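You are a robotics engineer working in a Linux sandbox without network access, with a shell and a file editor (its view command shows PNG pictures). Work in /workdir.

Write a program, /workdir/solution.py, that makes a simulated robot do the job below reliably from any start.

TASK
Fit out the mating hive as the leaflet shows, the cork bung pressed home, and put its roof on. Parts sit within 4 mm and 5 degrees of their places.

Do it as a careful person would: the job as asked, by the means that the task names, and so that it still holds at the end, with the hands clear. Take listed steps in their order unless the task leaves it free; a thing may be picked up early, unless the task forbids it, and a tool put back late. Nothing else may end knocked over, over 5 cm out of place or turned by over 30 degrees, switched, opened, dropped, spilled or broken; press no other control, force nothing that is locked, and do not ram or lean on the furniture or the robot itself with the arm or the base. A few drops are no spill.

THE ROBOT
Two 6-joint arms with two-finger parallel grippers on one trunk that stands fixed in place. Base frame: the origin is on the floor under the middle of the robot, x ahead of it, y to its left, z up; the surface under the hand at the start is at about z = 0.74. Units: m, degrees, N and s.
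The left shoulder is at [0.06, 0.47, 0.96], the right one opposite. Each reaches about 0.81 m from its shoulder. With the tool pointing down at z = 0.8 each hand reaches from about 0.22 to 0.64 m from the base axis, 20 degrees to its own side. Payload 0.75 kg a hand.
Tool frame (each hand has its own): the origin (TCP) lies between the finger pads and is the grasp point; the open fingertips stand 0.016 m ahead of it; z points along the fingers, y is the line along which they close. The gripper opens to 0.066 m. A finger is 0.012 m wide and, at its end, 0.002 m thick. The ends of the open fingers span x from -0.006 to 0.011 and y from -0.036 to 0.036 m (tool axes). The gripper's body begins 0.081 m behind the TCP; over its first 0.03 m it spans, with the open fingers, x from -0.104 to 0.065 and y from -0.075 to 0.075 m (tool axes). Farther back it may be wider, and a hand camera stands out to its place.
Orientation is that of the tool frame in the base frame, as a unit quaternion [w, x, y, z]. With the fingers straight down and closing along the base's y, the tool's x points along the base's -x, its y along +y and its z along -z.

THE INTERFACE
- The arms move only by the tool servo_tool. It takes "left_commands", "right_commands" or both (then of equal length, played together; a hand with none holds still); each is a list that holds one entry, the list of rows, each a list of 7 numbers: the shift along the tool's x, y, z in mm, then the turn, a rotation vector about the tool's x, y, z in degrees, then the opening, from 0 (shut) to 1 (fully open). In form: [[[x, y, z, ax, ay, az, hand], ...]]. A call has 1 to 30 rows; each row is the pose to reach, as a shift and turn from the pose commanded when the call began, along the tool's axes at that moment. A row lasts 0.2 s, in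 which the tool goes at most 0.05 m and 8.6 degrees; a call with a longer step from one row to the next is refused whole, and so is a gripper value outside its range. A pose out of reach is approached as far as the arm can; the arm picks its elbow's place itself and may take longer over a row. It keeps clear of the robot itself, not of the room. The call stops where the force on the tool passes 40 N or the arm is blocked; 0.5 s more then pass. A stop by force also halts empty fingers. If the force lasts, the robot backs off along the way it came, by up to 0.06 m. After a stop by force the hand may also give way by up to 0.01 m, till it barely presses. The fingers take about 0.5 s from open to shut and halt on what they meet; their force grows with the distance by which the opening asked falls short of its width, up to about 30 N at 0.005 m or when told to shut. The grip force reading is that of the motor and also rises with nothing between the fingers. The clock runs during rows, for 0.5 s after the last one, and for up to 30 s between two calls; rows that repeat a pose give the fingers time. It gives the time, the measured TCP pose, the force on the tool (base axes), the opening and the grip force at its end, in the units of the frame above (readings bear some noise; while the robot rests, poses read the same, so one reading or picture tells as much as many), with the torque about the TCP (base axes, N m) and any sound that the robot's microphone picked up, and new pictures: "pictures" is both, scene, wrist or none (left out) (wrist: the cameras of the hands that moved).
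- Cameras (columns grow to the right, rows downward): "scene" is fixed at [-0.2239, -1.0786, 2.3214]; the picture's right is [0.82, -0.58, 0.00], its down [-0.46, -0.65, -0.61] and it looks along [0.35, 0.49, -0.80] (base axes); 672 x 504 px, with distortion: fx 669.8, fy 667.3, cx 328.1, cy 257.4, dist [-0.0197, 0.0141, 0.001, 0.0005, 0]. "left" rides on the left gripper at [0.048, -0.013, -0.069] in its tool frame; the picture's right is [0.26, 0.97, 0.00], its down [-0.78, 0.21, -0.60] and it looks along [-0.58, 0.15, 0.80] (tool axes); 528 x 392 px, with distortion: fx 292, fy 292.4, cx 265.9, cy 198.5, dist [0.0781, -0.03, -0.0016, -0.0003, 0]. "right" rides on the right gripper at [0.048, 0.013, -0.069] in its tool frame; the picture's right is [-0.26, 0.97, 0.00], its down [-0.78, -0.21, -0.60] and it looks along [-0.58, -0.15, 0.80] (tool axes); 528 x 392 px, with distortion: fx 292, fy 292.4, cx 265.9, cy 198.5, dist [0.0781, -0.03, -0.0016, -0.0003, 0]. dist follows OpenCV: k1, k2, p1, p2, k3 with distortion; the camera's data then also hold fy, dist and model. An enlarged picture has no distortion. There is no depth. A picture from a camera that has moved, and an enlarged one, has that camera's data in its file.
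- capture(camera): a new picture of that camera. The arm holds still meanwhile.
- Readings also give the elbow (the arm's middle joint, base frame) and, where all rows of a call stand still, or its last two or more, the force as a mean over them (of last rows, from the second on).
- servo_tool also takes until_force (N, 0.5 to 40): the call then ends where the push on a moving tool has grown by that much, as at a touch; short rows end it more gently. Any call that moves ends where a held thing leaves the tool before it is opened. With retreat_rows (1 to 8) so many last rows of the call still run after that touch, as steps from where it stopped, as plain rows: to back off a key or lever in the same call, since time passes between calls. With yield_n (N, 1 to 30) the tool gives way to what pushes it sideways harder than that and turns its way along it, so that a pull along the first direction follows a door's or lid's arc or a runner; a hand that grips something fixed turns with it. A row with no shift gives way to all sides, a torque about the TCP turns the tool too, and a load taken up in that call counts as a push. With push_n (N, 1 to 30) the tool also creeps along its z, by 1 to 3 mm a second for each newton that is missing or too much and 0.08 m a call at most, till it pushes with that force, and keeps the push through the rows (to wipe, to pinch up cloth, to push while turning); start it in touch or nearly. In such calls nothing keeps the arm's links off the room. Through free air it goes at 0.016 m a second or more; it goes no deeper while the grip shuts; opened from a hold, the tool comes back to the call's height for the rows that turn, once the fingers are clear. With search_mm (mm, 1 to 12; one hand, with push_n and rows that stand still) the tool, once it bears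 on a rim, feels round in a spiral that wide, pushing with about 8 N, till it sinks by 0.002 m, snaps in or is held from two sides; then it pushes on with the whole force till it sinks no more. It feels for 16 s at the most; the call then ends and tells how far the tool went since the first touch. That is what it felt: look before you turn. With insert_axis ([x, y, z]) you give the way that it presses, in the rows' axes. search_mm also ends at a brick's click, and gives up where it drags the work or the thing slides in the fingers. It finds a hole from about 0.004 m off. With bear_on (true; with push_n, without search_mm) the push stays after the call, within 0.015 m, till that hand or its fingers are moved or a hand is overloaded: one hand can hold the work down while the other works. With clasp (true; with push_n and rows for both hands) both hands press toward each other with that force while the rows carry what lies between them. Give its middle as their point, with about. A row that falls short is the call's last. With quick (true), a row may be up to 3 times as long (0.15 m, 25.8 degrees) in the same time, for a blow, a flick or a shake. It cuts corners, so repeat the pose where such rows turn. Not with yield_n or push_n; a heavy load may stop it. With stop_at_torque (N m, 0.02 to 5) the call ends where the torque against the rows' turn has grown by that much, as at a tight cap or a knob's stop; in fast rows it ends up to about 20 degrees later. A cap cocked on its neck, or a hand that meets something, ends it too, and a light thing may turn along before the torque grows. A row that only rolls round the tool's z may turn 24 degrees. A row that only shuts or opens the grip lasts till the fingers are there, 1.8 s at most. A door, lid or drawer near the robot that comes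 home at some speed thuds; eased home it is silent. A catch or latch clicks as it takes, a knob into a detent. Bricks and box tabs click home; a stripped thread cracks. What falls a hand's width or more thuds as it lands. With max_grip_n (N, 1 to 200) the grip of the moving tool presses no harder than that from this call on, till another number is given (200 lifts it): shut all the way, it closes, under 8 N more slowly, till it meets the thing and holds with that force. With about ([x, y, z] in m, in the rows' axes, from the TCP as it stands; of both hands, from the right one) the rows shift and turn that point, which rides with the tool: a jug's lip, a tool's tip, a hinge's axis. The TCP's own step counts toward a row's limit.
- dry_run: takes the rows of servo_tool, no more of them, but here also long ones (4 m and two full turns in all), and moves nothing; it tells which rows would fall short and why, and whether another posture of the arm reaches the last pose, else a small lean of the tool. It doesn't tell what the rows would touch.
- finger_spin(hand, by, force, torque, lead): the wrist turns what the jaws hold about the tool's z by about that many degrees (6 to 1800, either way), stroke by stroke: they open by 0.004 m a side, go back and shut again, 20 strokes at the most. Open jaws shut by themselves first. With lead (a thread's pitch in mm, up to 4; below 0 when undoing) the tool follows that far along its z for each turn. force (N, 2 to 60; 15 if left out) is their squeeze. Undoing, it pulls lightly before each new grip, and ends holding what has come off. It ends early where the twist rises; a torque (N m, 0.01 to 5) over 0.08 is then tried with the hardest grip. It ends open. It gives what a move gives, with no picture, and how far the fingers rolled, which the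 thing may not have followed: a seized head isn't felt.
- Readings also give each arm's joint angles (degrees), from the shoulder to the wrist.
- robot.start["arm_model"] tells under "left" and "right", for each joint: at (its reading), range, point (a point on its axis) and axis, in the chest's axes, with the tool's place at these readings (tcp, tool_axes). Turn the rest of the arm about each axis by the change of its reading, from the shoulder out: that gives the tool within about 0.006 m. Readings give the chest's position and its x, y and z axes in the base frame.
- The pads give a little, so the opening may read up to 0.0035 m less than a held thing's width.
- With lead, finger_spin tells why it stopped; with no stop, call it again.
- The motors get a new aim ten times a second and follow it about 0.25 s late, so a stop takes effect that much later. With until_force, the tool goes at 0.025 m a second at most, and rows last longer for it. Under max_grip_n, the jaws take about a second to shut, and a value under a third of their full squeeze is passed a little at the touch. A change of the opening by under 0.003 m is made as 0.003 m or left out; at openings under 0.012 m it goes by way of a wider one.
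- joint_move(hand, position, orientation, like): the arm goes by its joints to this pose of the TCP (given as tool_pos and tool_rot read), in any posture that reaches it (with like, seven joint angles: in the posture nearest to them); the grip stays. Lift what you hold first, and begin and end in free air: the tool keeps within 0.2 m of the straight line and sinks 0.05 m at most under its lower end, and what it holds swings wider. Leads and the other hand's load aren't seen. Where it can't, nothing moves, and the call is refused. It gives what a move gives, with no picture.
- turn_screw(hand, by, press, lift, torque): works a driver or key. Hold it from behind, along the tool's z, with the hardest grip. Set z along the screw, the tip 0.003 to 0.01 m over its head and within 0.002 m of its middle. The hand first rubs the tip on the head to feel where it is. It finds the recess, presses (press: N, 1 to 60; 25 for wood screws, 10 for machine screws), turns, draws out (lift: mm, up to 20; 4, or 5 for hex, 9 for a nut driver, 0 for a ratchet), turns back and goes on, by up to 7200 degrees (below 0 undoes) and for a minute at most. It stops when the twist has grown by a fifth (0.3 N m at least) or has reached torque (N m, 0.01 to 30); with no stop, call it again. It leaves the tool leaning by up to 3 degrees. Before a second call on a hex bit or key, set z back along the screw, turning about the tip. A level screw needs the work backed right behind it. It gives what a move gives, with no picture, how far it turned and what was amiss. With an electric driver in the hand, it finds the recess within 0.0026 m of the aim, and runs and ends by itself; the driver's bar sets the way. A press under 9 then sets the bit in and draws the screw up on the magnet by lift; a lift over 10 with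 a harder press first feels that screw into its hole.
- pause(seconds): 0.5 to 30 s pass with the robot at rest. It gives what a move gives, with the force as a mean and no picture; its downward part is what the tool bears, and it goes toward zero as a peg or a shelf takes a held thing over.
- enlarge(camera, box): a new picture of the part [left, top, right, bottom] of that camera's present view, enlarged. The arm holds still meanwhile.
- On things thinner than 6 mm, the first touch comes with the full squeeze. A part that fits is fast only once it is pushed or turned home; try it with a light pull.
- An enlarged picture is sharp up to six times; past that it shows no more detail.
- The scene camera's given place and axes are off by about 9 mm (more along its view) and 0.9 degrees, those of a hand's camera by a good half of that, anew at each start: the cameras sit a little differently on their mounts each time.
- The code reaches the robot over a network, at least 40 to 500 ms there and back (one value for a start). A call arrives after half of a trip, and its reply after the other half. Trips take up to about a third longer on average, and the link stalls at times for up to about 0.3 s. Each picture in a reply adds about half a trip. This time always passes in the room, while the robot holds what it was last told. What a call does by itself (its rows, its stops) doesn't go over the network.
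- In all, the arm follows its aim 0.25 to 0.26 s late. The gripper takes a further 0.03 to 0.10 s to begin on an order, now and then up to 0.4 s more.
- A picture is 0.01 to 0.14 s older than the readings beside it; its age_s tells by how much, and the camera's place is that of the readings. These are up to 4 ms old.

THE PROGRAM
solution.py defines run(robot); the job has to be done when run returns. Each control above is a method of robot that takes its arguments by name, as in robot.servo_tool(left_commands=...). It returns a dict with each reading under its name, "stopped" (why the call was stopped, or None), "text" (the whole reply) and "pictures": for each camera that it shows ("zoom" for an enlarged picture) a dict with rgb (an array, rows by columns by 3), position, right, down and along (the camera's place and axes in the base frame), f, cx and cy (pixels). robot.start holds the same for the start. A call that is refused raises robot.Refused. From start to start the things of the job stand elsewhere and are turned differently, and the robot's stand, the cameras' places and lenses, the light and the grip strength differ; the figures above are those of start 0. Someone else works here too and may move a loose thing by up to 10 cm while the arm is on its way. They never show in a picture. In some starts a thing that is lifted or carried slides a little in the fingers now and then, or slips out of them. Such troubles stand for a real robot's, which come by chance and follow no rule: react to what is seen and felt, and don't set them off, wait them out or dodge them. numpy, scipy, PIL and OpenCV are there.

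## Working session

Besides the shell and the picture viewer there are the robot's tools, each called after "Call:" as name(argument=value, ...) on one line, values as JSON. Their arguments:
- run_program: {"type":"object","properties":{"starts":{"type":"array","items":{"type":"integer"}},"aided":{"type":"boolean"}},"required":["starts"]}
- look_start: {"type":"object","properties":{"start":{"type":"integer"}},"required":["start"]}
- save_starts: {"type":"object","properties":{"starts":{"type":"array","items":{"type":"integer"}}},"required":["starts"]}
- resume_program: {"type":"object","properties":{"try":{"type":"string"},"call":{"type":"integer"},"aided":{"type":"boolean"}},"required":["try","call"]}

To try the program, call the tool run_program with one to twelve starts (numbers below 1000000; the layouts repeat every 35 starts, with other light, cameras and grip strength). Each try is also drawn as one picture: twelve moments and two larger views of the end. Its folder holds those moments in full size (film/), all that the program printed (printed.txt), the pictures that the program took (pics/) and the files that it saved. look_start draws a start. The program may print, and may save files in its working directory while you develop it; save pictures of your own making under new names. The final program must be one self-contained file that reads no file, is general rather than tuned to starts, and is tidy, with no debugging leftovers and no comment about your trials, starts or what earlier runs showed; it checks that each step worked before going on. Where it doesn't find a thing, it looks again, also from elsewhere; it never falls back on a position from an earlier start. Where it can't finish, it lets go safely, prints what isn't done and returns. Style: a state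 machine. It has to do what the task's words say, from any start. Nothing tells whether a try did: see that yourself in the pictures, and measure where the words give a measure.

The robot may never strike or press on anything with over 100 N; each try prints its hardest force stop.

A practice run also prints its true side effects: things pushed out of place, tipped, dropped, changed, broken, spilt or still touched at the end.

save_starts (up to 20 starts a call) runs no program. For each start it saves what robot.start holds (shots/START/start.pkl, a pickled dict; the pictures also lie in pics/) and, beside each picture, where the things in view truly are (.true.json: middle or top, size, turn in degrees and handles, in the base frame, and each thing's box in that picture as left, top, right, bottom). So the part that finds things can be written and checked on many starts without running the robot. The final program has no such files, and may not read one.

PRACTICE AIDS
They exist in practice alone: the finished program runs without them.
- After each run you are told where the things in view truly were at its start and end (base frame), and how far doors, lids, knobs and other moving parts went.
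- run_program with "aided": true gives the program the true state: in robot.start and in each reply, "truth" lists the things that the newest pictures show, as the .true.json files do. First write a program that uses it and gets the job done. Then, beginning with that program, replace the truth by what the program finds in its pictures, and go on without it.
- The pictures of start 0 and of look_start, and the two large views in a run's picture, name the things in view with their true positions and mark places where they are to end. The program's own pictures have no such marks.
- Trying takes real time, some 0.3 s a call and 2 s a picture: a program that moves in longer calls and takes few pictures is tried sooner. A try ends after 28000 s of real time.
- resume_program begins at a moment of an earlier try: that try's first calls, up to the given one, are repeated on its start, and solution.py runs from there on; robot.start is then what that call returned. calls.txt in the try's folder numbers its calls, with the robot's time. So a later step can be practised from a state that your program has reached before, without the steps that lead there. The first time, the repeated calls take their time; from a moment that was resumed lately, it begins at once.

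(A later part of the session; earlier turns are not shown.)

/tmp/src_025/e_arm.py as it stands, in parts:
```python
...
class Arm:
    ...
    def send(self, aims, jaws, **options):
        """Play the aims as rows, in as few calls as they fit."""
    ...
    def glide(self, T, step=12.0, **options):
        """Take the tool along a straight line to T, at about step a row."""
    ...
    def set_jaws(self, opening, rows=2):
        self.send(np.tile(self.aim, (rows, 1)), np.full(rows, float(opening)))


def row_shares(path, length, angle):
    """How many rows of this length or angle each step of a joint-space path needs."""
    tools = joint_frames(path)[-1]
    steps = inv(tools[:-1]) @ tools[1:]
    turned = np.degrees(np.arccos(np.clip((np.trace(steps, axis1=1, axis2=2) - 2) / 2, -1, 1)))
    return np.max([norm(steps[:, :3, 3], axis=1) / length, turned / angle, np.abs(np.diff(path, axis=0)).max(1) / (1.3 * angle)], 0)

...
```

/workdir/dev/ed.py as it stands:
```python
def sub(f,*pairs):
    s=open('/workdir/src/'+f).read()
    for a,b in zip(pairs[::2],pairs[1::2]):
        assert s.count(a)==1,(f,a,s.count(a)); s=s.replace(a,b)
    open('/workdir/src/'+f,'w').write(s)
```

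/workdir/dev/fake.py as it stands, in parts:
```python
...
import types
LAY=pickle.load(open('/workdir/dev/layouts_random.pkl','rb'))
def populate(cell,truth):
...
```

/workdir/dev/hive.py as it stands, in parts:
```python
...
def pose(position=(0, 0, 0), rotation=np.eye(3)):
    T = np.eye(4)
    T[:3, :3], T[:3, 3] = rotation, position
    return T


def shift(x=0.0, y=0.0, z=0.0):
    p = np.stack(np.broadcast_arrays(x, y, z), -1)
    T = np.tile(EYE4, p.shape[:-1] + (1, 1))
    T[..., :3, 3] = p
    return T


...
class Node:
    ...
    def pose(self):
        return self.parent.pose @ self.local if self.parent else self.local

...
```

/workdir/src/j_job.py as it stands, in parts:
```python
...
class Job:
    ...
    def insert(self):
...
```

```bash
cd /workdir; diff -r /tmp/src_025 src; cat src/f_cell.py
```

```text
diff -r /tmp/src_025/f_cell.py src/f_cell.py
207a208,209
>         if not near and thing.holder and thing.shape.radius > 45:
>             near = self.swung(view, thing, M, doubt + slip, screens)
212a215,226
> 
>     def swung(self, view, thing, M, covariance, screens):
>         """The match of a held thing that has swung far about the line of closing, or None."""
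>         pinch = inv(thing.local) @ PINCH
>         swings = pinch @ turn('y', np.arange(-60, 61, 15)) @ inv(pinch)
>         matches = [(view.match(thing.shape, M @ swing, covariance, screens), swing) for swing in swings]
>         match, swing = max(matches, key=lambda each: each[0].score if each[0] else 0)
>         if not match or match.score < self.GOOD + 0.13:
>             return None
>         thing.local = thing.local @ swing
>         thing.loosen(thing.play(5))
>         return match
diff -r /tmp/src_025/h_find.py src/h_find.py
158c158
<     def search(self, near=None):
---
>     def comb(self, near):
176,182c176,183
<     def survey(self):
<         """Find everything. The stand, with the excluder and the frames in it, gets a second look from straight above."""
<         stand = self.cell.stand
<         self.search()
<         if stand.known:
<             stand.forget()
<             self.search(stand.pose[:3, 3])
---
>     def search(self, near=None):
>         """Find the missing things. The stand and the slide are easily misread, so they get a second look from straight above."""
>         doubtful = [thing for thing in self.missing() if thing.name in ('stand', 'slide')]
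>         self.comb(near)
>         for thing in doubtful:
>             if thing.known:
>                 thing.forget()
>                 self.comb(apply(thing.pose, thing.shape.middle)[0])
diff -r /tmp/src_025/j_job.py src/j_job.py
35c35
<         self.finder.survey()
---
>         self.finder.search()
131,132c131
<             giver.held = None
<             giver.set_jaws(giver.grip.width + 2 * ROOM)
---
>             giver.unhand(ROOM)
186c185
<         bases, seen, missed = self.site.bases[::-1], [], []
---
>         bases, seen, missed, before = self.site.bases[::-1], [], [], self.thing.local
190c189
<         if not arm.has(arm.grip) or not any(seen):
---
>         if not arm.has(arm.grip) or not any(seen) or apart(before, self.thing.local)[1] > 14:
260,261c259
<         arm.set_jaws(arm.grip.width + 2 * SLACK + 1)
<         arm.held = None
---
>         arm.unhand(SLACK + 0.5)
285,286c283
<                 arm.set_jaws(arm.grip.width + 2 * ROOM)
<                 arm.held = None
---
>                 arm.unhand(ROOM)
341c338
<                     arm.set_jaws(arm.grip.width + 2 * ROOM)
---
>                     arm.unhand(ROOM)


# ------------------------------------------------------------------------------------------- cell

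ROOM, SLACK = 4.5, 2.0      # between a finger and a thing before it is taken, and once it is let go
GRAZE = 2.5                 # by which the balls round a hand may cut into a body before the hand itself does
OVERHEAD = BENCH + 145      # over all the job's things, wherever they may have been pushed to


class Stuck(Exception):
    """No way was found to do something."""


class Cell:
    """The arms and things on the bench, and free ways between them."""

    def __init__(self, robot):
        self.robot, self.belief, kinds = robot, Belief(), catalogue()
        self.arms = left, right = [Arm(robot, self.belief, side) for side in ('left', 'right')]
        left.other, right.other = right, left
        self.things = [Thing(self.belief, name, kinds[name]) for name in ['box', 'stand', 'block'] + [step[0] for step in STEPS]]
        self.box, self.stand, self.block, *self.parts = self.things
        self.vessels = self.things[:3]      # these are dragged, never lifted
        for thing, x in zip([thing for thing in self.parts if thing.name in ('excluder', 'frame')], STAND_SLOTS):
            thing.rest(Site(self.stand, shift(x, 0, BAR_TOP), STAND_GATES), 0.8)
        self.fitted, self.backs, self.room, self.corner = [], [570.0, 700.0], [], None
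        self.bound_room()

    def bound_room(self):
        """Whatever else stands on the bench stands behind the job's things, so keep in front of them."""
        for thing in self.things:
            if thing.site:
                side = int(thing.pose[1, 3] < 250)
                self.backs[side] = max(self.backs[side], apply(thing.pose, thing.shape.corners)[:, 0].max() + 20)
        solids = [cuboid(200, 1200, -1200, 1200, 600, BENCH), cuboid(-200, 140, -300, 300, 600, 1000)]
        for x, (y0, y1, top) in zip(self.backs, ((260, 1200, 970), (-1200, 260, 1120))):
            solids.append(prism([(x, BENCH), (x + 0.3 * (top - BENCH), top), (1200, top), (1200, BENCH)], 1, y0, y1))
        self.room = [(Shape([(solid, 'room')], gap=2000), EYE4) for solid in solids]

    def bound_bench(self):
        """The bench is sure to reach as far to the front and to the right as the things on it do."""
        self.corner = np.vstack([apply(T, shape.corners)[:, :2] for shape, T in self.bodies()] + [(400, -620)]).min(0)

    def come_to_rest(self):
        """An arm creeps on a little after a move, so wait and read it again."""
        if any(arm.creeping for arm in self.arms):
            reply = self.robot.pause(seconds=0.5)
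            for arm in self.arms:
                arm.read(reply)
                arm.creeping = False

    def task(self):
        """The part that is to be fitted next, and its site."""
        name, base, local = STEPS[len(self.fitted)]
        things = [thing for thing in self.parts if thing.name == name and thing not in self.fitted]
        site = Site(next(thing for thing in self.things if thing.name == base), local, things[0].kind.gates)
        return min(things, key=lambda thing: (not thing.lifted, apart(thing.pose, site.pose)[0])), site

    def on_bench(self):
        """The things that are known to stand on the bench itself."""
        return [thing for thing in self.things if thing.site and not thing.site.base]

    def contents(self, base):
        return [thing for thing in self.things if base in thing.bases]

    def bodies(self, *but):
        return [(thing.shape, thing.pose) for thing in self.things if thing.known and thing not in but]

    def obstacles(self, arm):
        return self.room + self.bodies(arm.held) + arm.other.bodies()

    @staticmethod
    def gaps(arm, q, bodies, opening=None):
        """The clearance of an arm and of what it holds at each set of readings."""
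        return clearance(*arm.laden_balls(q, opening), bodies, 40.0)

    def widest_opening(self, arm, T, width, most=OPEN):
        """How far the jaws may be open at T and just over it, for a grip of this width."""
        q, bodies = arm.solve(shift(z=[0, 8, 16, 28]) @ T), self.obstacles(arm)
        openings = np.minimum(width + 2 * np.array([OPEN, 14, 10, 7, ROOM]), min(most, OPEN))
        return max(openings, key=lambda opening: min(self.gaps(arm, q, bodies, opening).min(), 9))

    def route(self, arm, goal, opening, rooms=(22, 9)):
        """Waypoints of a way to these readings with one of these rooms all round, or None."""
        bodies = self.obstacles(arm)
        first, last = self.gaps(arm, np.array([arm.q, goal]), bodies, opening)
        if last < -GRAZE - 1:
            return None

        def free(path, room):
            fine = subdivided(np.vstack([arm.q, path]), 12, 4)
            gain = room / 11 * np.arange(len(fine))
            needed = np.minimum(room, np.minimum(first + gain, last + gain[::-1]) - 2)
            return (self.gaps(arm, fine, bodies, opening) >= needed).all()

        def lifted(q):
            T = arm.frames(q)[2]
            inward = (arm.shoulder - T)[:2, 3] / norm((arm.shoulder - T)[:2, 3])
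            steps = [(0, 0), (50, 0), (40, 60), (110, 0), (110, 90), (180, 60), (200, 160), (40, 180)]
            tries = arm.solve(np.array([shift(*(back * inward), up) @ T for up, back in steps]))
            return [via for k, via in enumerate(tries) if k == 0 or np.isfinite(strain(via))]

        def price(path):
            centres, radii = arm.laden_balls(path[:2], opening)
            low = np.maximum(0, OVERHEAD - (centres[..., 2] - radii).min(1)).sum()
            return row_shares(np.vstack([arm.q, path]), 30, 8).sum() + low * min(far / 1000, 0.2)

        far = norm((arm.frames(goal)[2] - arm.tool.pose)[:2, 3])
        paths = sorted((np.array([a, b, goal]) for a in lifted(arm.q) for b in lifted(goal)), key=price)
        random = np.random.default_rng(0)
        paths += [np.insert(path, 1, (path[0] + path[1]) / 2 + random.normal(0, (25, 15, 15, 20, 20, 40)), 0) for path in paths]
        return next((path for room in rooms for path in paths if np.isfinite(strain(path[1:-2])).all() and free(path, room)), None)

    def travel(self, arm, T, opening=OPEN):
        """Take the tool to T, with the jaws open if they are empty. The other arm makes way if need be."""
        goal, jaws = arm.solve(T), None if arm.held else opening
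        path = self.route(arm, goal, jaws, (22,))
        if path is None or not arm.other.held and self.gaps(arm, goal, arm.other.bodies(), jaws) < 39:
            if not arm.other.held:
                self.park(arm.other)
            path = self.route(arm, goal, jaws)
        if path is None:
            raise Stuck(f'no free way for the {arm.side} arm')
        arm.swing(path, jaws)

    def stand_aside(self, arm, point):
        """Swing an arm with what it holds away from a point, so that the other hand's camera gets a free view."""
        heading, back, up = grid(np.array([10, -15, -40]) * arm.sign, (0, 80, 160), (20, 80))
        tools = arm.shoulder @ turn('z', heading) @ shift(-back, 0, up) @ turn('z', -arm.q[0]) @ inv(arm.shoulder) @ arm.tool.pose
        q, far = arm.solve(tools), norm(tools[:, :2, 3] - point[:2], axis=1)
        self.travel(arm, tools[(strain(q) - self.gaps(arm, q, self.obstacles(arm)) / 2 - far / 40).argmin()])

    def park(self, arm):
        goal = arm.solve(shift(240, 560 * arm.sign, 1080) @ turn('y', -15) @ DOWN)
        path = self.route(arm, goal, OPEN)
        if path is None:
            raise Stuck(f'the {arm.side} arm cannot withdraw')
        if norm(arm.q - goal) > 5:
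            arm.swing(path, None if arm.held else OPEN)


class Eyes:
    """The cameras. A look enlarges a thing and corrects the belief by what the picture shows."""
    GOOD, FAINT = 0.42, {'cork': 0.08}      # the score of a match that counts, and an allowance for wood on wood

    def __init__(self, cell):
        self.cell, pictures = cell, cell.robot.start['pictures']
        self.lenses = {arm.side: View.of(pictures[arm.side]) for arm in cell.arms}
        self.cameras = {arm.side: arm.camera for arm in cell.arms}

    def screens(self, name, *but):
        """All that may hide something from a camera, in that camera's frame."""
        bodies = self.cell.bodies(*but) + [body for arm in self.cell.arms for body in arm.bodies(fingers_only=arm.side == name)]
        back = inv(self.cameras[name].pose)
        return [(shape, back @ T) for shape, T in bodies]

    def shoot(self, name, points=None, margin=0.0):
        """A new picture; an enlarged one if these points, in the camera's frame, fill less than the whole."""
        self.cell.come_to_rest()
        lens, width = self.lenses[name], np.inf
        if points is not None:
            uv, scale = lens.pixels(points), lens.focal / np.median(points[:, 2])
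            span = ((np.ptp(uv, axis=0) + 2 * margin * scale) / lens.size).max()
            width = max(span, 1 / 6, scale / 3.5)
        if width > 0.85:
            picture = self.cell.robot.capture(camera=name)['pictures'][name]
        else:
            half = width * lens.size / 2
            centre = np.clip((uv.min(0) + uv.max(0)) / 2, half, lens.size - half)
            box = np.r_[centre - half, centre + half].round().astype(int).tolist()
            picture = self.cell.robot.enlarge(camera=name, box=box)['pictures']['zoom']
        return View.of(picture)

    def accept(self, name, node, shape, match, noise=0.0):
        """Correct the belief by a match. Errors of the model itself count as noise, most of all along the view."""
        middle = apply(match.pose, shape.middle)[0]
        ray = match.pose[:3, :3].T @ middle / norm(middle)
        noise = noise + spread_in(shift(*shape.middle), 0.15, 0.1 + 6 / shape.radius)
        noise[:3, :3] += np.outer(ray, ray) * (0.12 * norm(middle) / shape.radius) ** 2
        self.cell.belief.correct(node, self.cameras[name], match, noise)

    def calibrate(self, arm):
        """Find how a hand's camera sits, from its open fingers."""
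        shape = Shape([solid for side in (-1, 1) for solid in finger_solids(side, arm.opening / 2)], gap=1)
        view, doubt = self.shoot(arm.side), arm.tool.doubt(arm.camera)
        silhouette = View(np.maximum(view.rgb, 55), view.focal, view.centre)
        matches = [silhouette.match(shape, shift(z=depth) @ inv(arm.camera.local), doubt, []) for depth in (-8, 0, 8)]
        match = max(filter(None, matches), key=lambda match: match.score, default=None)
        if match and match.score > 0.62:
            self.accept(arm.side, arm.tool, shape, match)
            arm.calibrated = True

    def follow(self, name, view, thing):
        """Match a thing in a picture: True if it is found, False if it is missing, None if too little of it is in view."""
        camera, screens = self.cameras[name], self.screens(name, thing)
        M, doubt = thing.seen_from(camera)[0], thing.doubt(camera) + spread(0.3, 0.2)
        if thing.shape.lengths[view.samples(thing.shape, M, screens)].sum() < 40 + thing.shape.radius:
            return None
        slip, thing.sightline = thing.play(5), camera.pose[:3, :3] @ M[:3, 3] / norm(M[:3, 3])
        good = self.GOOD - self.FAINT.get(thing.name, 0) + np.interp(thing.vagueness(camera), (4, 12), (0, 0.08))
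        near, far = (view.match(thing.shape, M, covariance, screens) for covariance in (doubt, doubt + slip))
        if near and (near.score < good or surprise(M, near.pose, doubt) > 30):
            near = None
        if far and far.score > max(self.GOOD + 0.08, near.score - 0.03 if near else 0):
            if not near or far.evidence > near.evidence + min(0.15, 0.06 + surprise(M, far.pose, doubt) / 1500):
                thing.loosen(slip)
                near = far
        if not near and thing.holder and thing.shape.radius > 45:
            near = self.swung(view, thing, M, doubt + slip, screens)
        thing.missed = not near
        if near:
            own = thing.holder and thing.holder.side == name    # a hand's own camera sees a slip only end on
            self.accept(name, thing, thing.shape, near, thing.play(1) if own else 0.0)
        return bool(near)

    def swung(self, view, thing, M, covariance, screens):
        """The match of a held thing that has swung far about the line of closing, or None."""
        pinch = inv(thing.local) @ PINCH
        swings = pinch @ turn('y', np.arange(-60, 61, 15)) @ inv(pinch)
        matches = [(view.match(thing.shape, M @ swing, covariance, screens), swing) for swing in swings]
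        match, swing = max(matches, key=lambda each: each[0].score if each[0] else 0)
        if not match or match.score < self.GOOD + 0.13:
            return None
        thing.local = thing.local @ swing
        thing.loosen(thing.play(5))
        return match

    def look(self, name, thing, *others):
        """Enlarge the thing, and follow it and the others in that picture. The result is as that of follow."""
        M = thing.seen_from(self.cameras[name])[0]
        index = self.lenses[name].samples(thing.shape, M, self.screens(name, thing))
        if thing.shape.lengths[index].sum() < 40 + thing.shape.radius:
            return None
        others = [other for other in others if other and other.known]
        margin = 3 * thing.vagueness(self.cameras[name]) + (35 if others else 12)
        view = self.shoot(name, apply(M, thing.shape.points[index]), margin)
        for other in others:
            self.follow(name, view, other)
        return self.follow(name, view, thing)

    def overlook(self, arm, point, distance, heading=0):
        """Bring an arm's camera high over a point, to look down on it as steeply as the arm allows."""
        ahead = np.degrees(np.arctan2(*(point - arm.shoulder[:3, 3])[1::-1])) + heading
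        swerve, pitch, scale, roll = grid((-40, -20, 0, 20, 40), (84, 76, 68, 60, 50, 40), (0.85, 1, 1.2), (-30, 0, 30))
        aimed = shift(*point) @ turn('z', ahead + swerve - 90) @ turn('x', -90 - pitch) @ shift(z=-distance * scale)
        tools = aimed @ turn('z', roll + 15 * arm.sign) @ turn('x', -4) @ inv(arm.camera.local)
        q = arm.solve(tools)
        cost = strain(q) + (90 - pitch) / 12 + np.abs(swerve) / 60 + np.abs(roll) / 60 + 4 * np.abs(scale - 1)
        cost[(tools[:, 2, 3] < BENCH + 170) | (self.cell.gaps(arm, q, self.cell.room, OPEN) < 30)] = np.inf
        if np.isinf(cost.min()):
            raise Stuck(f'the {arm.side} arm cannot look there')
        self.cell.travel(arm, tools[cost.argmin()])

    def inspect(self, thing):
        """Bring a free hand's camera to a good view of a thing, and tell whether the thing is seen there."""
        views = [(*self.vantage(arm, thing, [thing.pose]), arm) for arm in self.cell.arms if not arm.held]
        for _, T, arm in sorted(views, key=lambda view: view[0]):
            if T is not None:
                self.cell.travel(arm, T)
                seen = self.look(arm.side, thing, *thing.bases[::-1])
                if seen is not None:
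                    return seen
        return False

    def vantage(self, arm, thing, poses, later=()):
        """The cost and the tool pose of the best view for an arm's camera on a thing at these poses.

        The bodies in later stand about then. A slip in the fingers shows best along their line of closing,
        and a thing at rest is best seen from another side than last time."""
        target = np.mean([apply(T, thing.shape.middle)[0] for T in poses], 0)
        heading, pitch, distance, roll = grid(np.arange(0, 360, 15), (22, 35, 50, 65), (210, 290, 380, 480, 600), (-40, 0, 40, 180))
        aimed = shift(*target) @ turn('z', heading - 90) @ turn('x', -90 - pitch) @ shift(z=-distance)
        cameras = aimed @ turn('z', roll + 180) @ turn('x', -8)
        tools = cameras @ inv(arm.camera.local)
        q = arm.solve(tools)
        cost = strain(q) + distance / 250 + 3 * np.maximum(0, 2.3 * thing.shape.radius / distance - 1) + np.abs(q - arm.q).sum(1) / 400
        weight, direction = (-4, thing.holder.tool.pose[:3, 1]) if thing.holder else (3, thing.sightline)
        cost += weight * (aimed[:, :3, 2] @ direction) ** 2
        cost[tools[:, 2, 3] < BENCH + 130] = np.inf
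        keep = np.argsort(cost)[:min(350, np.isfinite(cost).sum())]
        screens = self.cell.bodies(thing) + arm.other.bodies() + list(later)
        if len(keep):
            keep = keep[self.cell.gaps(arm, q[keep], self.cell.obstacles(arm) + list(later), OPEN) > 30]
        if not len(keep):
            return np.inf, None
        probes = thing.shape.probes[::1 + len(thing.shape.probes) // 50]
        eyes = np.repeat(cameras[keep, :3, 3], len(probes), 0)
        for T in poses:
            seen = ~hidden(np.tile(apply(T, probes), (len(keep), 1)), eyes, screens + [(thing.shape, T)])
            cost[keep] -= 2 / len(poses) * np.log(seen.reshape(len(keep), -1).mean(1) + 0.02)
        best = keep[cost[keep].argmin()]
        return cost[best], tools[best]
```

```bash
cd /workdir; python3 - <<'E'
import sys
sys.path.insert(0,'/workdir/dev')
from ed import sub
sub('e_arm.py', """        self.send(np.tile(self.aim, (rows, 1)), np.full(rows, float(opening)))
""", """        self.send(np.tile(self.aim, (rows, 1)), np.full(rows, float(opening)))

    def unhand(self, gap):
        \"\"\"Let go, leaving this gap at each finger. A finger that is under the thing is drawn out.\"\"\"
        self.set_jaws(self.grip.width + 2 * gap)
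        self.held = None
        if abs(self.tool.pose[2, 1]) > 0.7:
            self.glide(self.tool.pose @ shift(z=-16), 6, free=False)
""")
E
tail -25 src/e_arm.py; cat src/g_plan.py src/b_parts.py
```

```text
    def unhand(self, gap):
        """Let go, leaving this gap at each finger. A finger that is under the thing is drawn out."""
        self.set_jaws(self.grip.width + 2 * gap)
        self.held = None
        if abs(self.tool.pose[2, 1]) > 0.7:
            self.glide(self.tool.pose @ shift(z=-16), 6, free=False)


def row_shares(path, length, angle):
    """How many rows of this length or angle each step of a joint-space path needs."""
    tools = joint_frames(path)[-1]
    steps = inv(tools[:-1]) @ tools[1:]
    turned = np.degrees(np.arccos(np.clip((np.trace(steps, axis1=1, axis2=2) - 2) / 2, -1, 1)))
    return np.max([norm(steps[:, :3, 3], axis=1) / length, turned / angle, np.abs(np.diff(path, axis=0)).max(1) / (1.3 * angle)], 0)


def subdivided(path, length, angle):
    """The path, less its first point, with steps no larger than this length and angle at the tool."""
    return np.vstack([np.linspace(a, b, int(n) + 2)[1:] for a, b, n in zip(path, path[1:], row_shares(path, length, angle))])


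def camera_reading(picture):
    axes = np.c_[picture['right'], picture['down'], picture['along']]
    return pose(1000 * np.array(picture['position']), Rotation.from_matrix(axes).as_matrix())


# --------------------------------------------------------------------------------------- planning

Leg = namedtuple('Leg', 'arm grip site')    # an arm takes a thing with a grip and brings it to a site
MIDAIR = [shift(x, y, BENCH + z) @ turn('z', heading) for x, y, z, heading in zip(*grid((300, 380), (-40, 40), (290, 330), range(0, 360, 20)))]


def on_bench(shape, rest, x, y, heading):
    """The pose of a shape that lies on the bench, turned as in rest, with its middle over x, y."""
    middle = apply(rest, shape.middle)[0]
    return shift(x, y, BENCH) @ turn('z', heading) @ shift(-middle[0], -middle[1], -apply(rest, shape.corners)[:, 2].min()) @ rest


def present_grip(thing):
    """The grip in which a thing is, with some leeway for how it differs from the one that was meant."""
    return Grip(inv(thing.local), thing.holder.grip.width, np.inf, 2.0)


class Planner:
    """Chooses arms and grips, and where a thing has to be put down or handed over on its way."""
    REGRASP, HANDOVER = 6.0, 5.0

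    def __init__(self, cell):
        self.cell, self.tried = cell, Counter()

    def shun(self, arm, tool):
        """Make a tool pose, on a thing or at a site, dearer for an arm, so that a new try goes another way."""
        self.tried[arm, tool.tobytes()] += 1

    def shunned(self, arm, tool):
        return 4 * self.tried[arm, tool.tobytes()]

    @staticmethod
    def reach(arm, tools, rise):
        """The strain of a move between each tool pose and that far above it, and the readings on the way."""
        q = arm.solve(shift(z=np.array([0, 0.15, 0.45, 1]) * rise).reshape(4, *[1] * (tools.ndim - 2), 4, 4) @ tools)
        return strain(q).max(0), q

    def postures(self, arm, thing, grips, site, bodies, taking):
        """For each symmetry and grip, the cost of taking the thing from the site, or else of leaving it there."""
        T = site.pose
        cost, q = self.reach(arm, T @ thing.kind.symmetry[:, None] @ np.array([grip.tool for grip in grips]), max(site.rise, HOVER))
        widths, leeway = (np.broadcast_to(values, cost.shape) for values in zip(*[(grip.width, grip.leeway) for grip in grips]))
        for width in np.unique(widths):
            which = np.isfinite(cost) & (widths == width)
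            if which.any():
                balls = arm.balls(q[:, which], min(width + 2 * (ROOM if taking else SLACK), OPEN))
                gap = clearance(*balls, bodies + [(thing.shape, T)] * taking, 4.0).min(0)
                cost[which] += 4 - gap + reserve((0.5 - gap - leeway[which]) / (0.5 + GRAZE))
        return cost

    def table(self, thing, grips, site, taking=True):
        """The cost at a site for each arm and grip, in one row, at the best symmetry."""
        bodies = self.cell.room + self.cell.bodies(thing)
        cost = np.array([self.postures(arm, thing, grips, site, bodies, taking).min(0) for arm in self.cell.arms])
        if grips[-1].leeway:
            cost[:, -1] += self.shunned(thing.holder, site.local @ thing.holder.grip.tool)
        return cost.ravel()

    def free_spots(self, thing, reserved=(), rests=None):
        """Sites on the bench with room all round: the nearest to the right arm, and the nearest to both arms."""
        x, y = grid(np.arange(290, 620, 20), np.arange(-740, 440, 20))
        left, right = (np.hypot(x - arm.shoulder[0, 3], y - arm.shoulder[1, 3]) for arm in self.cell.arms)
        bodies, sites = self.cell.room[2:] + self.cell.bodies(thing) + list(reserved), []
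        headings = (0,) if len(thing.kind.symmetry) > 2 else range(0, 360 // len(thing.kind.symmetry), 30)
        for rest in rests or thing.kind.rests:
            half = np.ptp(apply(rest, thing.shape.corners)[:, :2], axis=0) / 2
            footprint = np.stack(grid(*[np.linspace(-h, h, 2 + int(h / 10)) for h in half], [3]), 1)
            for heading in headings:
                T = on_bench(thing.shape, rest, x, y, heading)
                probes = apply(shift(x, y, BENCH) @ turn('z', heading), footprint)
                gap = clearance(probes, 0.0, bodies, 45.0)
                gap[(probes[..., :2] < self.cell.corner + 5).any((1, 2))] = 0
                for cost in (np.abs(right - 380), np.maximum(right, left - 60)):
                    best = np.where(gap > 14, cost - 3 * gap, np.inf).argmin()
                    if gap[best] > 14:
                        sites.append(Site(None, T[best], ()))
        return sites

    def berths(self, thing):
        """Free sites in the stand and in the block."""
        sites = [Site(getattr(self.cell, base), local, gates) for base, local, gates in thing.kind.berths]
        return [site for site in sites if site.base.known and
                clearance(apply(site.pose, thing.shape.probes), 0.0, self.cell.bodies(thing, site.base)) > 5]

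    def handovers(self, thing, grips, giver, givable):
        """For each grip of the giver and of the taker, the cost of the best handover, and the thing's pose in it."""
        tools, turned = np.array([grip.tool for grip in grips]), thing.kind.symmetry[:, None] @ np.array([grip.tool for grip in grips])
        cost, where = np.full((len(grips),) * 2, np.inf), np.zeros((len(grips),) * 2, int)
        if np.ptp((tools @ PINCH)[:, :3, 3], axis=0).max() < 10:
            return cost, where
        poses, taker = np.array(MIDAIR)[:, None] @ shift(z=-thing.shape.high[2]), giver.other
        giving, taking = self.reach(giver, poses @ tools, HOVER)[0], self.reach(taker, poses[:, None] @ turned, HOVER)[0]
        centres, radii = map(np.array, zip(*[taker.hand_balls(grip.width + 2 * ROOM) for grip in grips]))
        centres = apply(shift(z=[-HOVER, -12, 0, 12, HOVER])[:, None, None] @ turned, centres)
        for k in np.flatnonzero(givable & np.isfinite(giving).any(0)):
            gap = clearance(centres, radii[0], giver.hand_bodies(tools[k], grips[k].width + 2 * ROOM), 20.0).min(0)
            total = (giving[:, k, None, None] + taking + np.where(gap > 7, (20 - gap) / 5, np.inf)).min(1)
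            cost[k], where[k] = total.min(0), total.argmin(0)
        return cost, where

    def ways(self, thing, rounds):
        """The grips, and for each arm and grip the least cost of getting the thing into it, with the legs that do so.

        Each round allows the thing to be put down twice and handed over once."""
        arms, grips = self.cell.arms, list(thing.kind.grips)
        if thing.holder:
            grips.append(present_grip(thing))
        count, own = len(grips), np.array([grip.cost + self.shunned(arm, grip.tool) for arm in arms for grip in grips])
        if thing.holder:
            cost = np.where(np.arange(2 * count) == (arms.index(thing.holder) + 1) * count - 1, 0, np.inf)
        else:
            cost = self.table(thing, grips, thing.whereabouts) + own
        legs = [[Leg(arms[k // count], grips[k % count], None)] for k in range(2 * count)]

        def offer(k, price, source, site):
            if price < cost[k]:
                cost[k] = price
                legs[k] = legs[source][:-1] + [legs[source][-1]._replace(site=site), Leg(arms[k // count], grips[k % count], None)]

        sites = [(site, self.table(thing, grips, site)) for site in self.berths(thing) + self.free_spots(thing)] if rounds else []
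        for _ in range(rounds):
            for site, there in 2 * sites:
                source = (cost + there).argmin()
                for k, price in enumerate(cost[source] + there[source] + self.REGRASP + there + own):
                    offer(k, price, source, site)
            for first, giver in zip((0, count), arms):
                passing, where = self.handovers(thing, grips, giver, np.isfinite(cost[first:first + count]))
                passing += cost[first:first + count, None] + own[count - first:2 * count - first] + self.HANDOVER
                for k, source in enumerate(passing.argmin(0)):
                    site = Site(None, MIDAIR[where[source, k]] @ shift(z=-thing.shape.high[2]), None)
                    offer(count - first + k, passing[source, k], first + source, site)
        return grips, cost, legs

    def plan(self, thing, goals):
        """The cost and the legs of the best way to bring the thing to one of these sites."""
        best = np.inf, None
        for rounds, enough in enumerate((self.HANDOVER + 2, 2 * DEAR, np.inf)):
            grips, cost, legs = self.ways(thing, rounds)
            for goal in goals:
                total = cost + self.table(thing, grips, goal, taking=False)
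                k = total.argmin()
                if total[k] < best[0]:
                    best = total[k], legs[k][:-1] + [legs[k][-1]._replace(site=goal)]
            if best[0] < enough:
                break
        return best


class Stager:
    """Decides what has to be moved before a step: the box, to where the remaining steps can be done, or a thing in the way."""
    HOPELESS, WORTH = 200.0, 22.0

    def __init__(self, cell, planner):
        self.cell, self.planner, self.homes = cell, planner, {}

    def errand(self, thing, site):
        """What to move next, for this thing to get to this site, and the sites to choose from."""
        room = thing.site and self.make_room(thing)
        if room:
            return room
        urgent = self.planner.plan(thing, [site])[0] >= DEAR
        better = self.better_place(urgent)
        if better:
            place, blockers = better
            if not blockers:
                return self.cell.box, [Site(None, place, ())]
            if urgent or len(self.cell.fitted) > 2:
                track = [(self.cell.box.shape, T) for T in self.track(place)]
                return blockers[0], self.planner.free_spots(blockers[0], track)
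        return thing, [site]

    def plan(self, thing, goals):
        """The cost and the legs of moving a thing to one of these sites."""
        return self.drag(thing, goals[0].pose) if thing in self.cell.vessels else self.planner.plan(thing, goals)

    def taking(self, thing):
        """The cost of taking a thing from where it is, for each arm and grip."""
        return np.tile([grip.cost for grip in thing.kind.grips], 2) + self.planner.table(thing, thing.kind.grips, thing.whereabouts)

    def make_room(self, thing):
        """A neighbour that keeps the fingers from a thing, with a site close to its own place where it would not; or None."""
        cell, offers = self.cell, []
        limit = min(self.taking(thing).min(), self.HOPELESS) - self.WORTH
        for other in cell.on_bench() if limit > 0 else ():
            near = clearance(apply(thing.pose, thing.shape.probes), 0.0, [(other.shape, other.pose)], 60.0) < 60
            if near and other not in (thing, cell.box, *thing.bases):
                here, ring = other.pose, apply(turn('z', np.arange(0, 360, 30)), (30, 0, 0))[:, 0]
                places = shift(*ring.T) @ self.homes.setdefault(other, here)
                probes = apply(places, other.shape.probes)
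                gaps = clearance(probes, 0.0, cell.room[2:] + cell.bodies(other, *cell.contents(other)), 20.0)
                for k in np.flatnonzero((gaps > 1) & (probes[..., :2] > cell.corner).all((1, 2))):
                    other.local = places[k]
                    offers.append((self.taking(thing).min() + (20 - gaps[k]) / 4, other, [Site(None, places[k], ())]))
                other.local = here
        offers = sorted((offer for offer in offers if offer[0] < limit), key=lambda offer: offer[0])
        return next(((other, goals) for _, other, goals in offers[:6] if self.plan(other, goals)[0] < DEAR), None)

    def effort(self, place, urgent, ignored=(), limit=np.inf):
        """Roughly what the remaining steps cost with the box at this place, and with these things out of its way.

        If the next step is urgent, that is hard to do as things stand, it is planned in full."""
        cell, total = self.cell, 0.0
        fitted, saved = list(cell.fitted), [(thing.site, thing.parent, thing.local) for thing in cell.things]
        cell.box.local = place
        for thing in ignored:
            thing.site = None
        while len(cell.fitted) < len(STEPS) and total < limit:
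            thing, site = cell.task()
            taking = np.tile([grip.cost for grip in thing.kind.grips], 2) if thing in ignored else self.taking(thing)
            leaving = self.planner.table(thing, thing.kind.grips, site, taking=False)
            indirect = taking.min() + leaving.min() + Planner.REGRASP * (1 + 2 / max((leaving < DEAR).sum(), 1))
            if urgent and np.isfinite(indirect) and cell.fitted == fitted and thing not in ignored:
                indirect = self.planner.plan(thing, [site])[0]
            total += min((taking + leaving).min(), indirect, self.HOPELESS)
            thing.site, thing.parent, thing.local = site, site.base, site.local
            cell.fitted.append(thing)
        cell.fitted[:] = fitted
        for thing, state in zip(cell.things, saved):
            thing.site, thing.parent, thing.local = state
        return total

    def track(self, places):
        """The box's poses on its straight ways to these places."""
        here = self.cell.box.pose
        return here + np.linspace(0.15, 1, 8)[:, None, None] * (places - here)[..., None, :, :]

    def drag(self, thing, place):
        """The cost and the legs of dragging a thing to a place. A pull in line with its middle keeps it from turning."""
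        grips, site, way = thing.kind.grips, Site(None, place, ()), (inv(thing.pose) @ place)[:2, 3]
        points = np.array([(grip.tool @ PINCH)[:2, 3] for grip in grips])
        along, across = np.array([way, way[::-1] * (1, -1)]) @ points.T / norm(way)
        bodies = self.cell.room + self.cell.bodies(thing, *self.cell.contents(thing))
        there = np.concatenate([self.planner.postures(arm, thing, grips, site, bodies, False)[0] for arm in self.cell.arms])
        cost = np.tile(np.abs(across) / 20 + 3 * (along < 0), 2) + self.taking(thing) + there
        arm, k = divmod(cost.argmin(), len(grips))
        return cost.min(), [Leg(self.cell.arms[arm], grips[k], site)] if np.isfinite(cost.min()) else None

    def better_place(self, urgent):
        """A place that is worth dragging the box to, with the small parts that lie in the way; or None."""
        cell, box = self.cell, self.cell.box
        if np.isinf(self.taking(box).min()):
            return None
        best = self.effort(box.pose, urgent) - self.WORTH, None
        if best[0] < self.WORTH:
            return None
        x, y = grid(np.arange(340, 620, 20), np.arange(-480, 120, 20))
        places = shift(x, y, BENCH) @ pose(rotation=box.pose[:3, :3])
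        outline = apply(self.track(places), box.shape.probes[box.shape.probes[:, 2] < 14]).reshape(len(places), -1, 3)
        right, left = np.hypot(x - 60, y + 470), np.hypot(x - 60, y - 470)
        price = np.abs(right - 440) / 25 + left / 100 + norm(places[:, :2, 3] - box.pose[:2, 3], axis=1) / 100
        price[(outline[..., 0].min(1) < cell.corner[0] - 10) | (norm(places[:, :2, 3] - box.pose[:2, 3], axis=1) < 40)] = np.inf
        loose = [thing for thing in cell.on_bench() if thing is not box]
        gaps = np.array([clearance(outline, 0.0, [(thing.shape, thing.pose)], 30.0) for thing in loose])
        for thing, gap in zip(loose, gaps):
            now = clearance(apply(box.pose, box.shape.probes), 0.0, [(thing.shape, thing.pose)], 30.0)
            gap[gap > now - 1] = 30
            movable = thing.shape.radius < 70 and thing in cell.parts and self.taking(thing).min() < DEAR
            price += np.where(gap > 12, (30 - gap) / 18, Planner.REGRASP if movable else np.inf)
        for tried in range(40):
            k = price.argmin()
            if np.isfinite(price[k]) and (tried < 8 or best[0] > 3 * DEAR):
                blockers = [thing for thing, gap in zip(loose, gaps) if gap[k] <= 12]
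                cost = self.drag(box, places[k])[0] / 2 + Planner.REGRASP * len(blockers)
                if cost < best[0]:
                    cost += self.effort(places[k], urgent, blockers, best[0] - cost)
                    best = min(best, (cost, (places[k], blockers)), key=lambda b: b[0])
                price[np.hypot(x - x[k], y - y[k]) < 45] = np.inf
        return best[1]


# ------------------------------------------------------------------------------------------ parts

UP, FRONT = (0, 0, 1), (0, -1, 0)
PINCH = shift(2.8, 0, 12)           # where the fingertips hold a thing, in the tool's frame
DOWN = turn('y', 180)               # the tool points down and closes along y
HALF_TURN, ROUND = turn('z', [0, 180]), turn('z', np.arange(0, 360, 15))
BAR_TOP = 123.4                     # of a frame that hangs in the box or in the stand
STAND_SLOTS, STAND_GATES = (75, 25, -25, -75), (110, 12.5)

Grip = namedtuple('Grip', 'tool width cost leeway', defaults=(0.0,))
Kind = namedtuple('Kind', 'shape symmetry grips rests gates berths slants falls', defaults=(EYE4[None], (), (EYE4,), (), (), (), ()))


def grips(point, heading, width, leans, cost=0.0, upright=0, cants=(0,)):
    """Tool poses that pinch a point across the heading, leaning about the line of closing, or canted against it."""
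    return [Grip(shift(*point) @ turn('z', heading) @ turn('y', lean) @ turn('x', cant) @ DOWN @ flip @ inv(PINCH), width,
                 cost + ((lean - upright) / 30) ** 2 + abs(cant) / 2) for lean in leans for cant in cants for flip in HALF_TURN]


def notched_rails(notches, end, foot):
    """The two rails, in the box and in the stand, whose notches take the frames' bars."""
    cuts = [-end] + sorted(x + side * 8.9 for x in notches for side in (-1, 1)) + [end]
    solids = []
    for side in (-1, 1):
        solids.append((cuboid(-end, end, side * 57.5, side * 65.6, foot, 111.6), 'wood'))
        for a, b in zip(cuts[::2], cuts[1::2]):
            tooth = [(a, 111.6), (b, 111.6), (b, 122), (b - 2.6 * (b < end), 124.5), (a + 2.6 * (a > -end), 124.5), (a, 122)]
            solids.append((prism(tooth, 1, side * 57.5, side * 65.6), 'wood'))
    return solids


def box_shape():
    solids = notched_rails((-79, -45, -11, 23), 104.2, 12) + [
        (cuboid(-108, 108, -99.5, 69.5, 0, 12), 'green'), (cuboid(35, 39, -57.5, 57.5, 70, 91.3), 'wood'),
        (cuboid(39, 96, -57.5, 57.5, 70, 77), 'wood')]
    for s in (-1, 1):
        solids += [(cuboid(-108, 108, s * 65.6, s * 69.5, 12, 130.5), 'green'),
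                   (cuboid(s * 104.2, s * 108, -65.6, 65.6, 12, 130.5), 'green'),
                   (cuboid(s * 96, s * 104.2, -57.5, 57.5, 12, 124.5), 'wood'),
                   (cuboid(-45 + s * 25.8, -45 + s * 31, -77, -69.5, 12, 70), 'rail'),
                   (cuboid(-45 + s * 20, -45 + s * 25.8, -77, -73.5, 12, 62), 'rail')]
        guide = [(23 + s * 2.4, 12), (23 + s * 7.4, 12), (23 + s * 7.4, 108), (23 + s * 2.4, 101)]
        solids += [(prism(guide, 1, side * 52.1, side * 57.5), 'wood') for side in (-1, 1)]
    label = prism([(22.5, 46), (68.5, 46), (68.5, 92), (22.5, 92)], 1, -69.5)
    return Shape(solids, [(label, FRONT)], 4)


def stand_shape():
    solids = notched_rails(STAND_SLOTS, 100, 94.3) + [(cuboid(-100, 100, -69.3, 69.3, 0, 7.7), 'wood')]
    for s in (-1, 1):
        solids.append((cuboid(-100, 100, s * 65.6, s * 69.5, 94.3, 124.5), 'wood'))
        solids += [(cuboid(end * 85.2, end * 100, s * 58.2, s * 69.3, 7.7, 94.3), 'wood') for end in (-1, 1)]
    return Shape(solids, gap=4)


def feeder_shape():
    a = np.radians(np.arange(0, 91, 18))
    corner = np.c_[23.3 + 3.7 * np.cos(a), 52.3 + 3.7 * np.sin(a)]
    solids = [(cuboid(-24.1, 24.1, -53.1, 53.1, 0, 4), 'white'), (cuboid(-24.1, 24.1, -1.9, 1.9, 4, 44), 'white')]
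    for s in (-1, 1):
        end = np.vstack([corner[1:], corner[1:] * (-1, 1)]) * (1, s)
        solids += [(cuboid(s * 24.1, s * 27, -53.4, 53.4, 2, 44), 'white'), (prism(end, 2, 2, 44), 'white')]
    return Shape(solids)


def frame_shape():
    solids = [(cuboid(-7.9, 7.9, -64.3, 64.3, -11.2, 0), 'wood'), (cuboid(-5.6, 5.6, -48.7, 48.7, -100.3, -94.9), 'wood'),
              (cuboid(-1, 1, -43.3, 43.3, -94.9, -11.2), 'wax')]
    return Shape(solids + [(cuboid(-5.6, 5.6, s * 43.3, s * 48.7, -94.9, -11.2), 'wood') for s in (-1, 1)])


def catalogue():
    leans = (-45, -35, -24, -12, 0, 12, 24, 35, 45)
    one_way = (0, 12, 24, 35, 45, 55)
    few = (-45, -24, 0, 24, 45)
    bar = [grip for y in (0, -25, 25) for grip in grips((0, y, -4), 90, 15.8, leans, abs(y) / 40)]
    bar += [grip._replace(tool=turn('y', 90) @ grip.tool) for grip in grips((5.6, 0, 6.9), 90, 11.2, (-30, 0, 30), 12)]    # lying flat
    walls = [(x, 63.5 * s, 0) for x in (-62, -28, 6, 48, 75) for s in (-1, 1)] + [(102 * s, y, 90) for y in (-35, 0, 35) for s in (-1, 1)]
    wall = [grip for x, y, heading in walls for grip in grips((x, y, 118), heading, 12, few)]
    rail = [grip for x in (-50, 0, 50) for y in (-63.5, 63.5) for grip in grips((x, y, 118), 0, 12, few)]
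    slots = [('stand', shift(x, 0, BAR_TOP), STAND_GATES) for x in STAND_SLOTS]
    plate = [(-22, 0), (22, 0), (24.9, 3), (24.9, 84), (-24.9, 84), (-24.9, 3)]
    return {
        'box': Kind(box_shape(), grips=wall),
        'stand': Kind(stand_shape(), grips=rail),
        'block': Kind(Shape([(cuboid(-40, 40, -50, 50, 0, 4.5), 'wood'), (cuboid(-40, 40, 0, 50, 4.5, 35), 'wood'),
                             (cuboid(-40, 40, -42, -32.6, 4.5, 35), 'wood'), (cuboid(-40, 40, -27.4, -18, 4.5, 35), 'wood')],
                            [(circle(8.4, 35, 0, 25), UP)]),
                      grips=grips((0, -30, 28), 0, 24, few) + grips((0, 25, 28), 0, 50, few)),
        'feeder': Kind(feeder_shape(), HALF_TURN,
                       grips((0, 0, 35), 0, 3.8, leans + (-55, 55)) + grips((0, 0, 33), 90, 54, leans + (-55, 55), 0.5), gates=(47.5,)),
        'float': Kind(Shape([(lathe((21, 0), (22, 1), (22, 7), (21, 8)), 'wood'), (lathe((7, 8), (7, 34), (5, 36)), 'wood')]),
                      ROUND, grips((0, 0, 26), 0, 14, one_way), gates=(40,)),
        'excluder': Kind(Shape([(cuboid(-7.9, 7.9, -64.3, 64.3, -11.2, 0), 'red'), (cuboid(-1.5, 1.5, -56, 56, -109, -11.2), 'steel')]),
                         HALF_TURN, bar, (), (110, 93.5, 18.5), slots, falls=(turn('y', 86.3),)),
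        'frame': Kind(frame_shape(), HALF_TURN, bar, (), (107.5, 18.5), slots, falls=(turn('y', 88.6),)),
        'slide': Kind(Shape([(prism(plate, 1, -2.6, 0), 'yellow'), (cuboid(-7.7, 7.7, -25, -2.6, 67, 83), 'yellow')],
                            [(prism([(-15, 4), (15, 4), (15, 22), (-15, 22)], 1, -2.6), FRONT)], 2),
                      grips=grips((0, -15, 75), 90, 15.6, (-65, -55, -45, -35, -24, -12, -4), upright=-20)
                      + grips((0, -15, 75), 90, 15.6, (-135, -115, -95), 8, -95)
                      + grips((0, -3, 66), 90, 49.8, (25, 35, 45, 55), 0.5, 35)
                      + grips((0, -3, 62), 90, 49.8, (70, 90, 110), 0.5, 75, (0, -10, 10, -20, 20)),
                      rests=(turn('x', 71.5), turn('x', -90)), slants=tuple(turn('x', [56, 41, 25, -60])), gates=(117, 56.5),
                      berths=[('block', shift(0, -30, 4.5) @ flip @ shift(y=1.3), (30.5,)) for flip in HALF_TURN]),
        'crown board': Kind(Shape([(cuboid(-103, 103, -64.5, 64.5, 0, 6), 'wood'), (cuboid(-7.3, 7.3, -20.8, 20.8, 6, 23.5), 'red')],
                                  [(circle(11.6, 6, 67.5), UP), (circle(7.6, 6, -62), UP)]),
                            grips=grips((0, 0, 15), 90, 14.6, leans) + grips((0, 0, 15), 0, 42, leans, 0.6), gates=(6,),
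                            berths=[('stand', shift(x, 0, 124.5) @ turn('z', a), ()) for x in (-40, 0, 40) for a in (60, 90, 120)]),
        'cork': Kind(Shape([(lathe((10.5, 0), (11.5, 6)), 'plain'), (lathe((15, 6), (15, 20), (13, 22)), 'wood')], gap=2),
                     ROUND, grips((0, 0, 14.5), 0, 30, one_way), gates=(6,), falls=(turn('x', 90),)),
        'cage': Kind(Shape([(lathe((6.8, 0), (6.8, 50)), 'orange'), (lathe((10.9, 50), (10.9, 65), (8.9, 67)), 'orange')], gap=2),
                     ROUND, grips((0, 0, 58.5), 0, 21.8, one_way) + grips((0, 0, 58.5), 0, 21.8, (70, 85, 100), 3, 70),
                     rests=(EYE4, turn('x', 85.3)), slants=(turn('x', 55),), gates=(50,), berths=[('block', shift(0, 25, 4.5), (30.5,))]),
        'roof': Kind(Shape([(cuboid(-119.9, 119.9, -81.6, 81.6, 34.6, 40.2), 'zinc'), (cuboid(-117.7, 117.7, -79, 79, 0, 34.6), 'skirt'),
                            (cuboid(-28.8, 28.8, -6.4, 6.4, 40.2, 61.3), 'red')], gap=4), HALF_TURN,
                     grips((0, 0, 52), 0, 16.5, leans) + grips((0, 0, 52), 90, 57.6, leans, 1.0), gates=(27, 9.5)),
    }


# The leaflet's steps: each part, what it goes into, and where. The box has the feeder at +x and its entrance at -y.
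STEPS = [('feeder', 'box', shift(67.5, 0, 77.3)),
         ('float', 'feeder', shift(0, -27.6, 4.1)), ('float', 'feeder', shift(0, 27.6, 4.1)),
         ('excluder', 'box', shift(23, 0, BAR_TOP)),
         ('frame', 'box', shift(-11, 0, BAR_TOP)), ('frame', 'box', shift(-45, 0, BAR_TOP)), ('frame', 'box', shift(-79, 0, BAR_TOP)),
         ('slide', 'box', shift(-45, -70.2, 13.5)),
         ('crown board', 'box', shift(0, 0, 124.6)),
         ('cork', 'crown board', shift(67.5, 0, 0)), ('cage', 'crown board', shift(-62, 0, -44)),
         ('roof', 'box', shift(0, 0, 121))]
```

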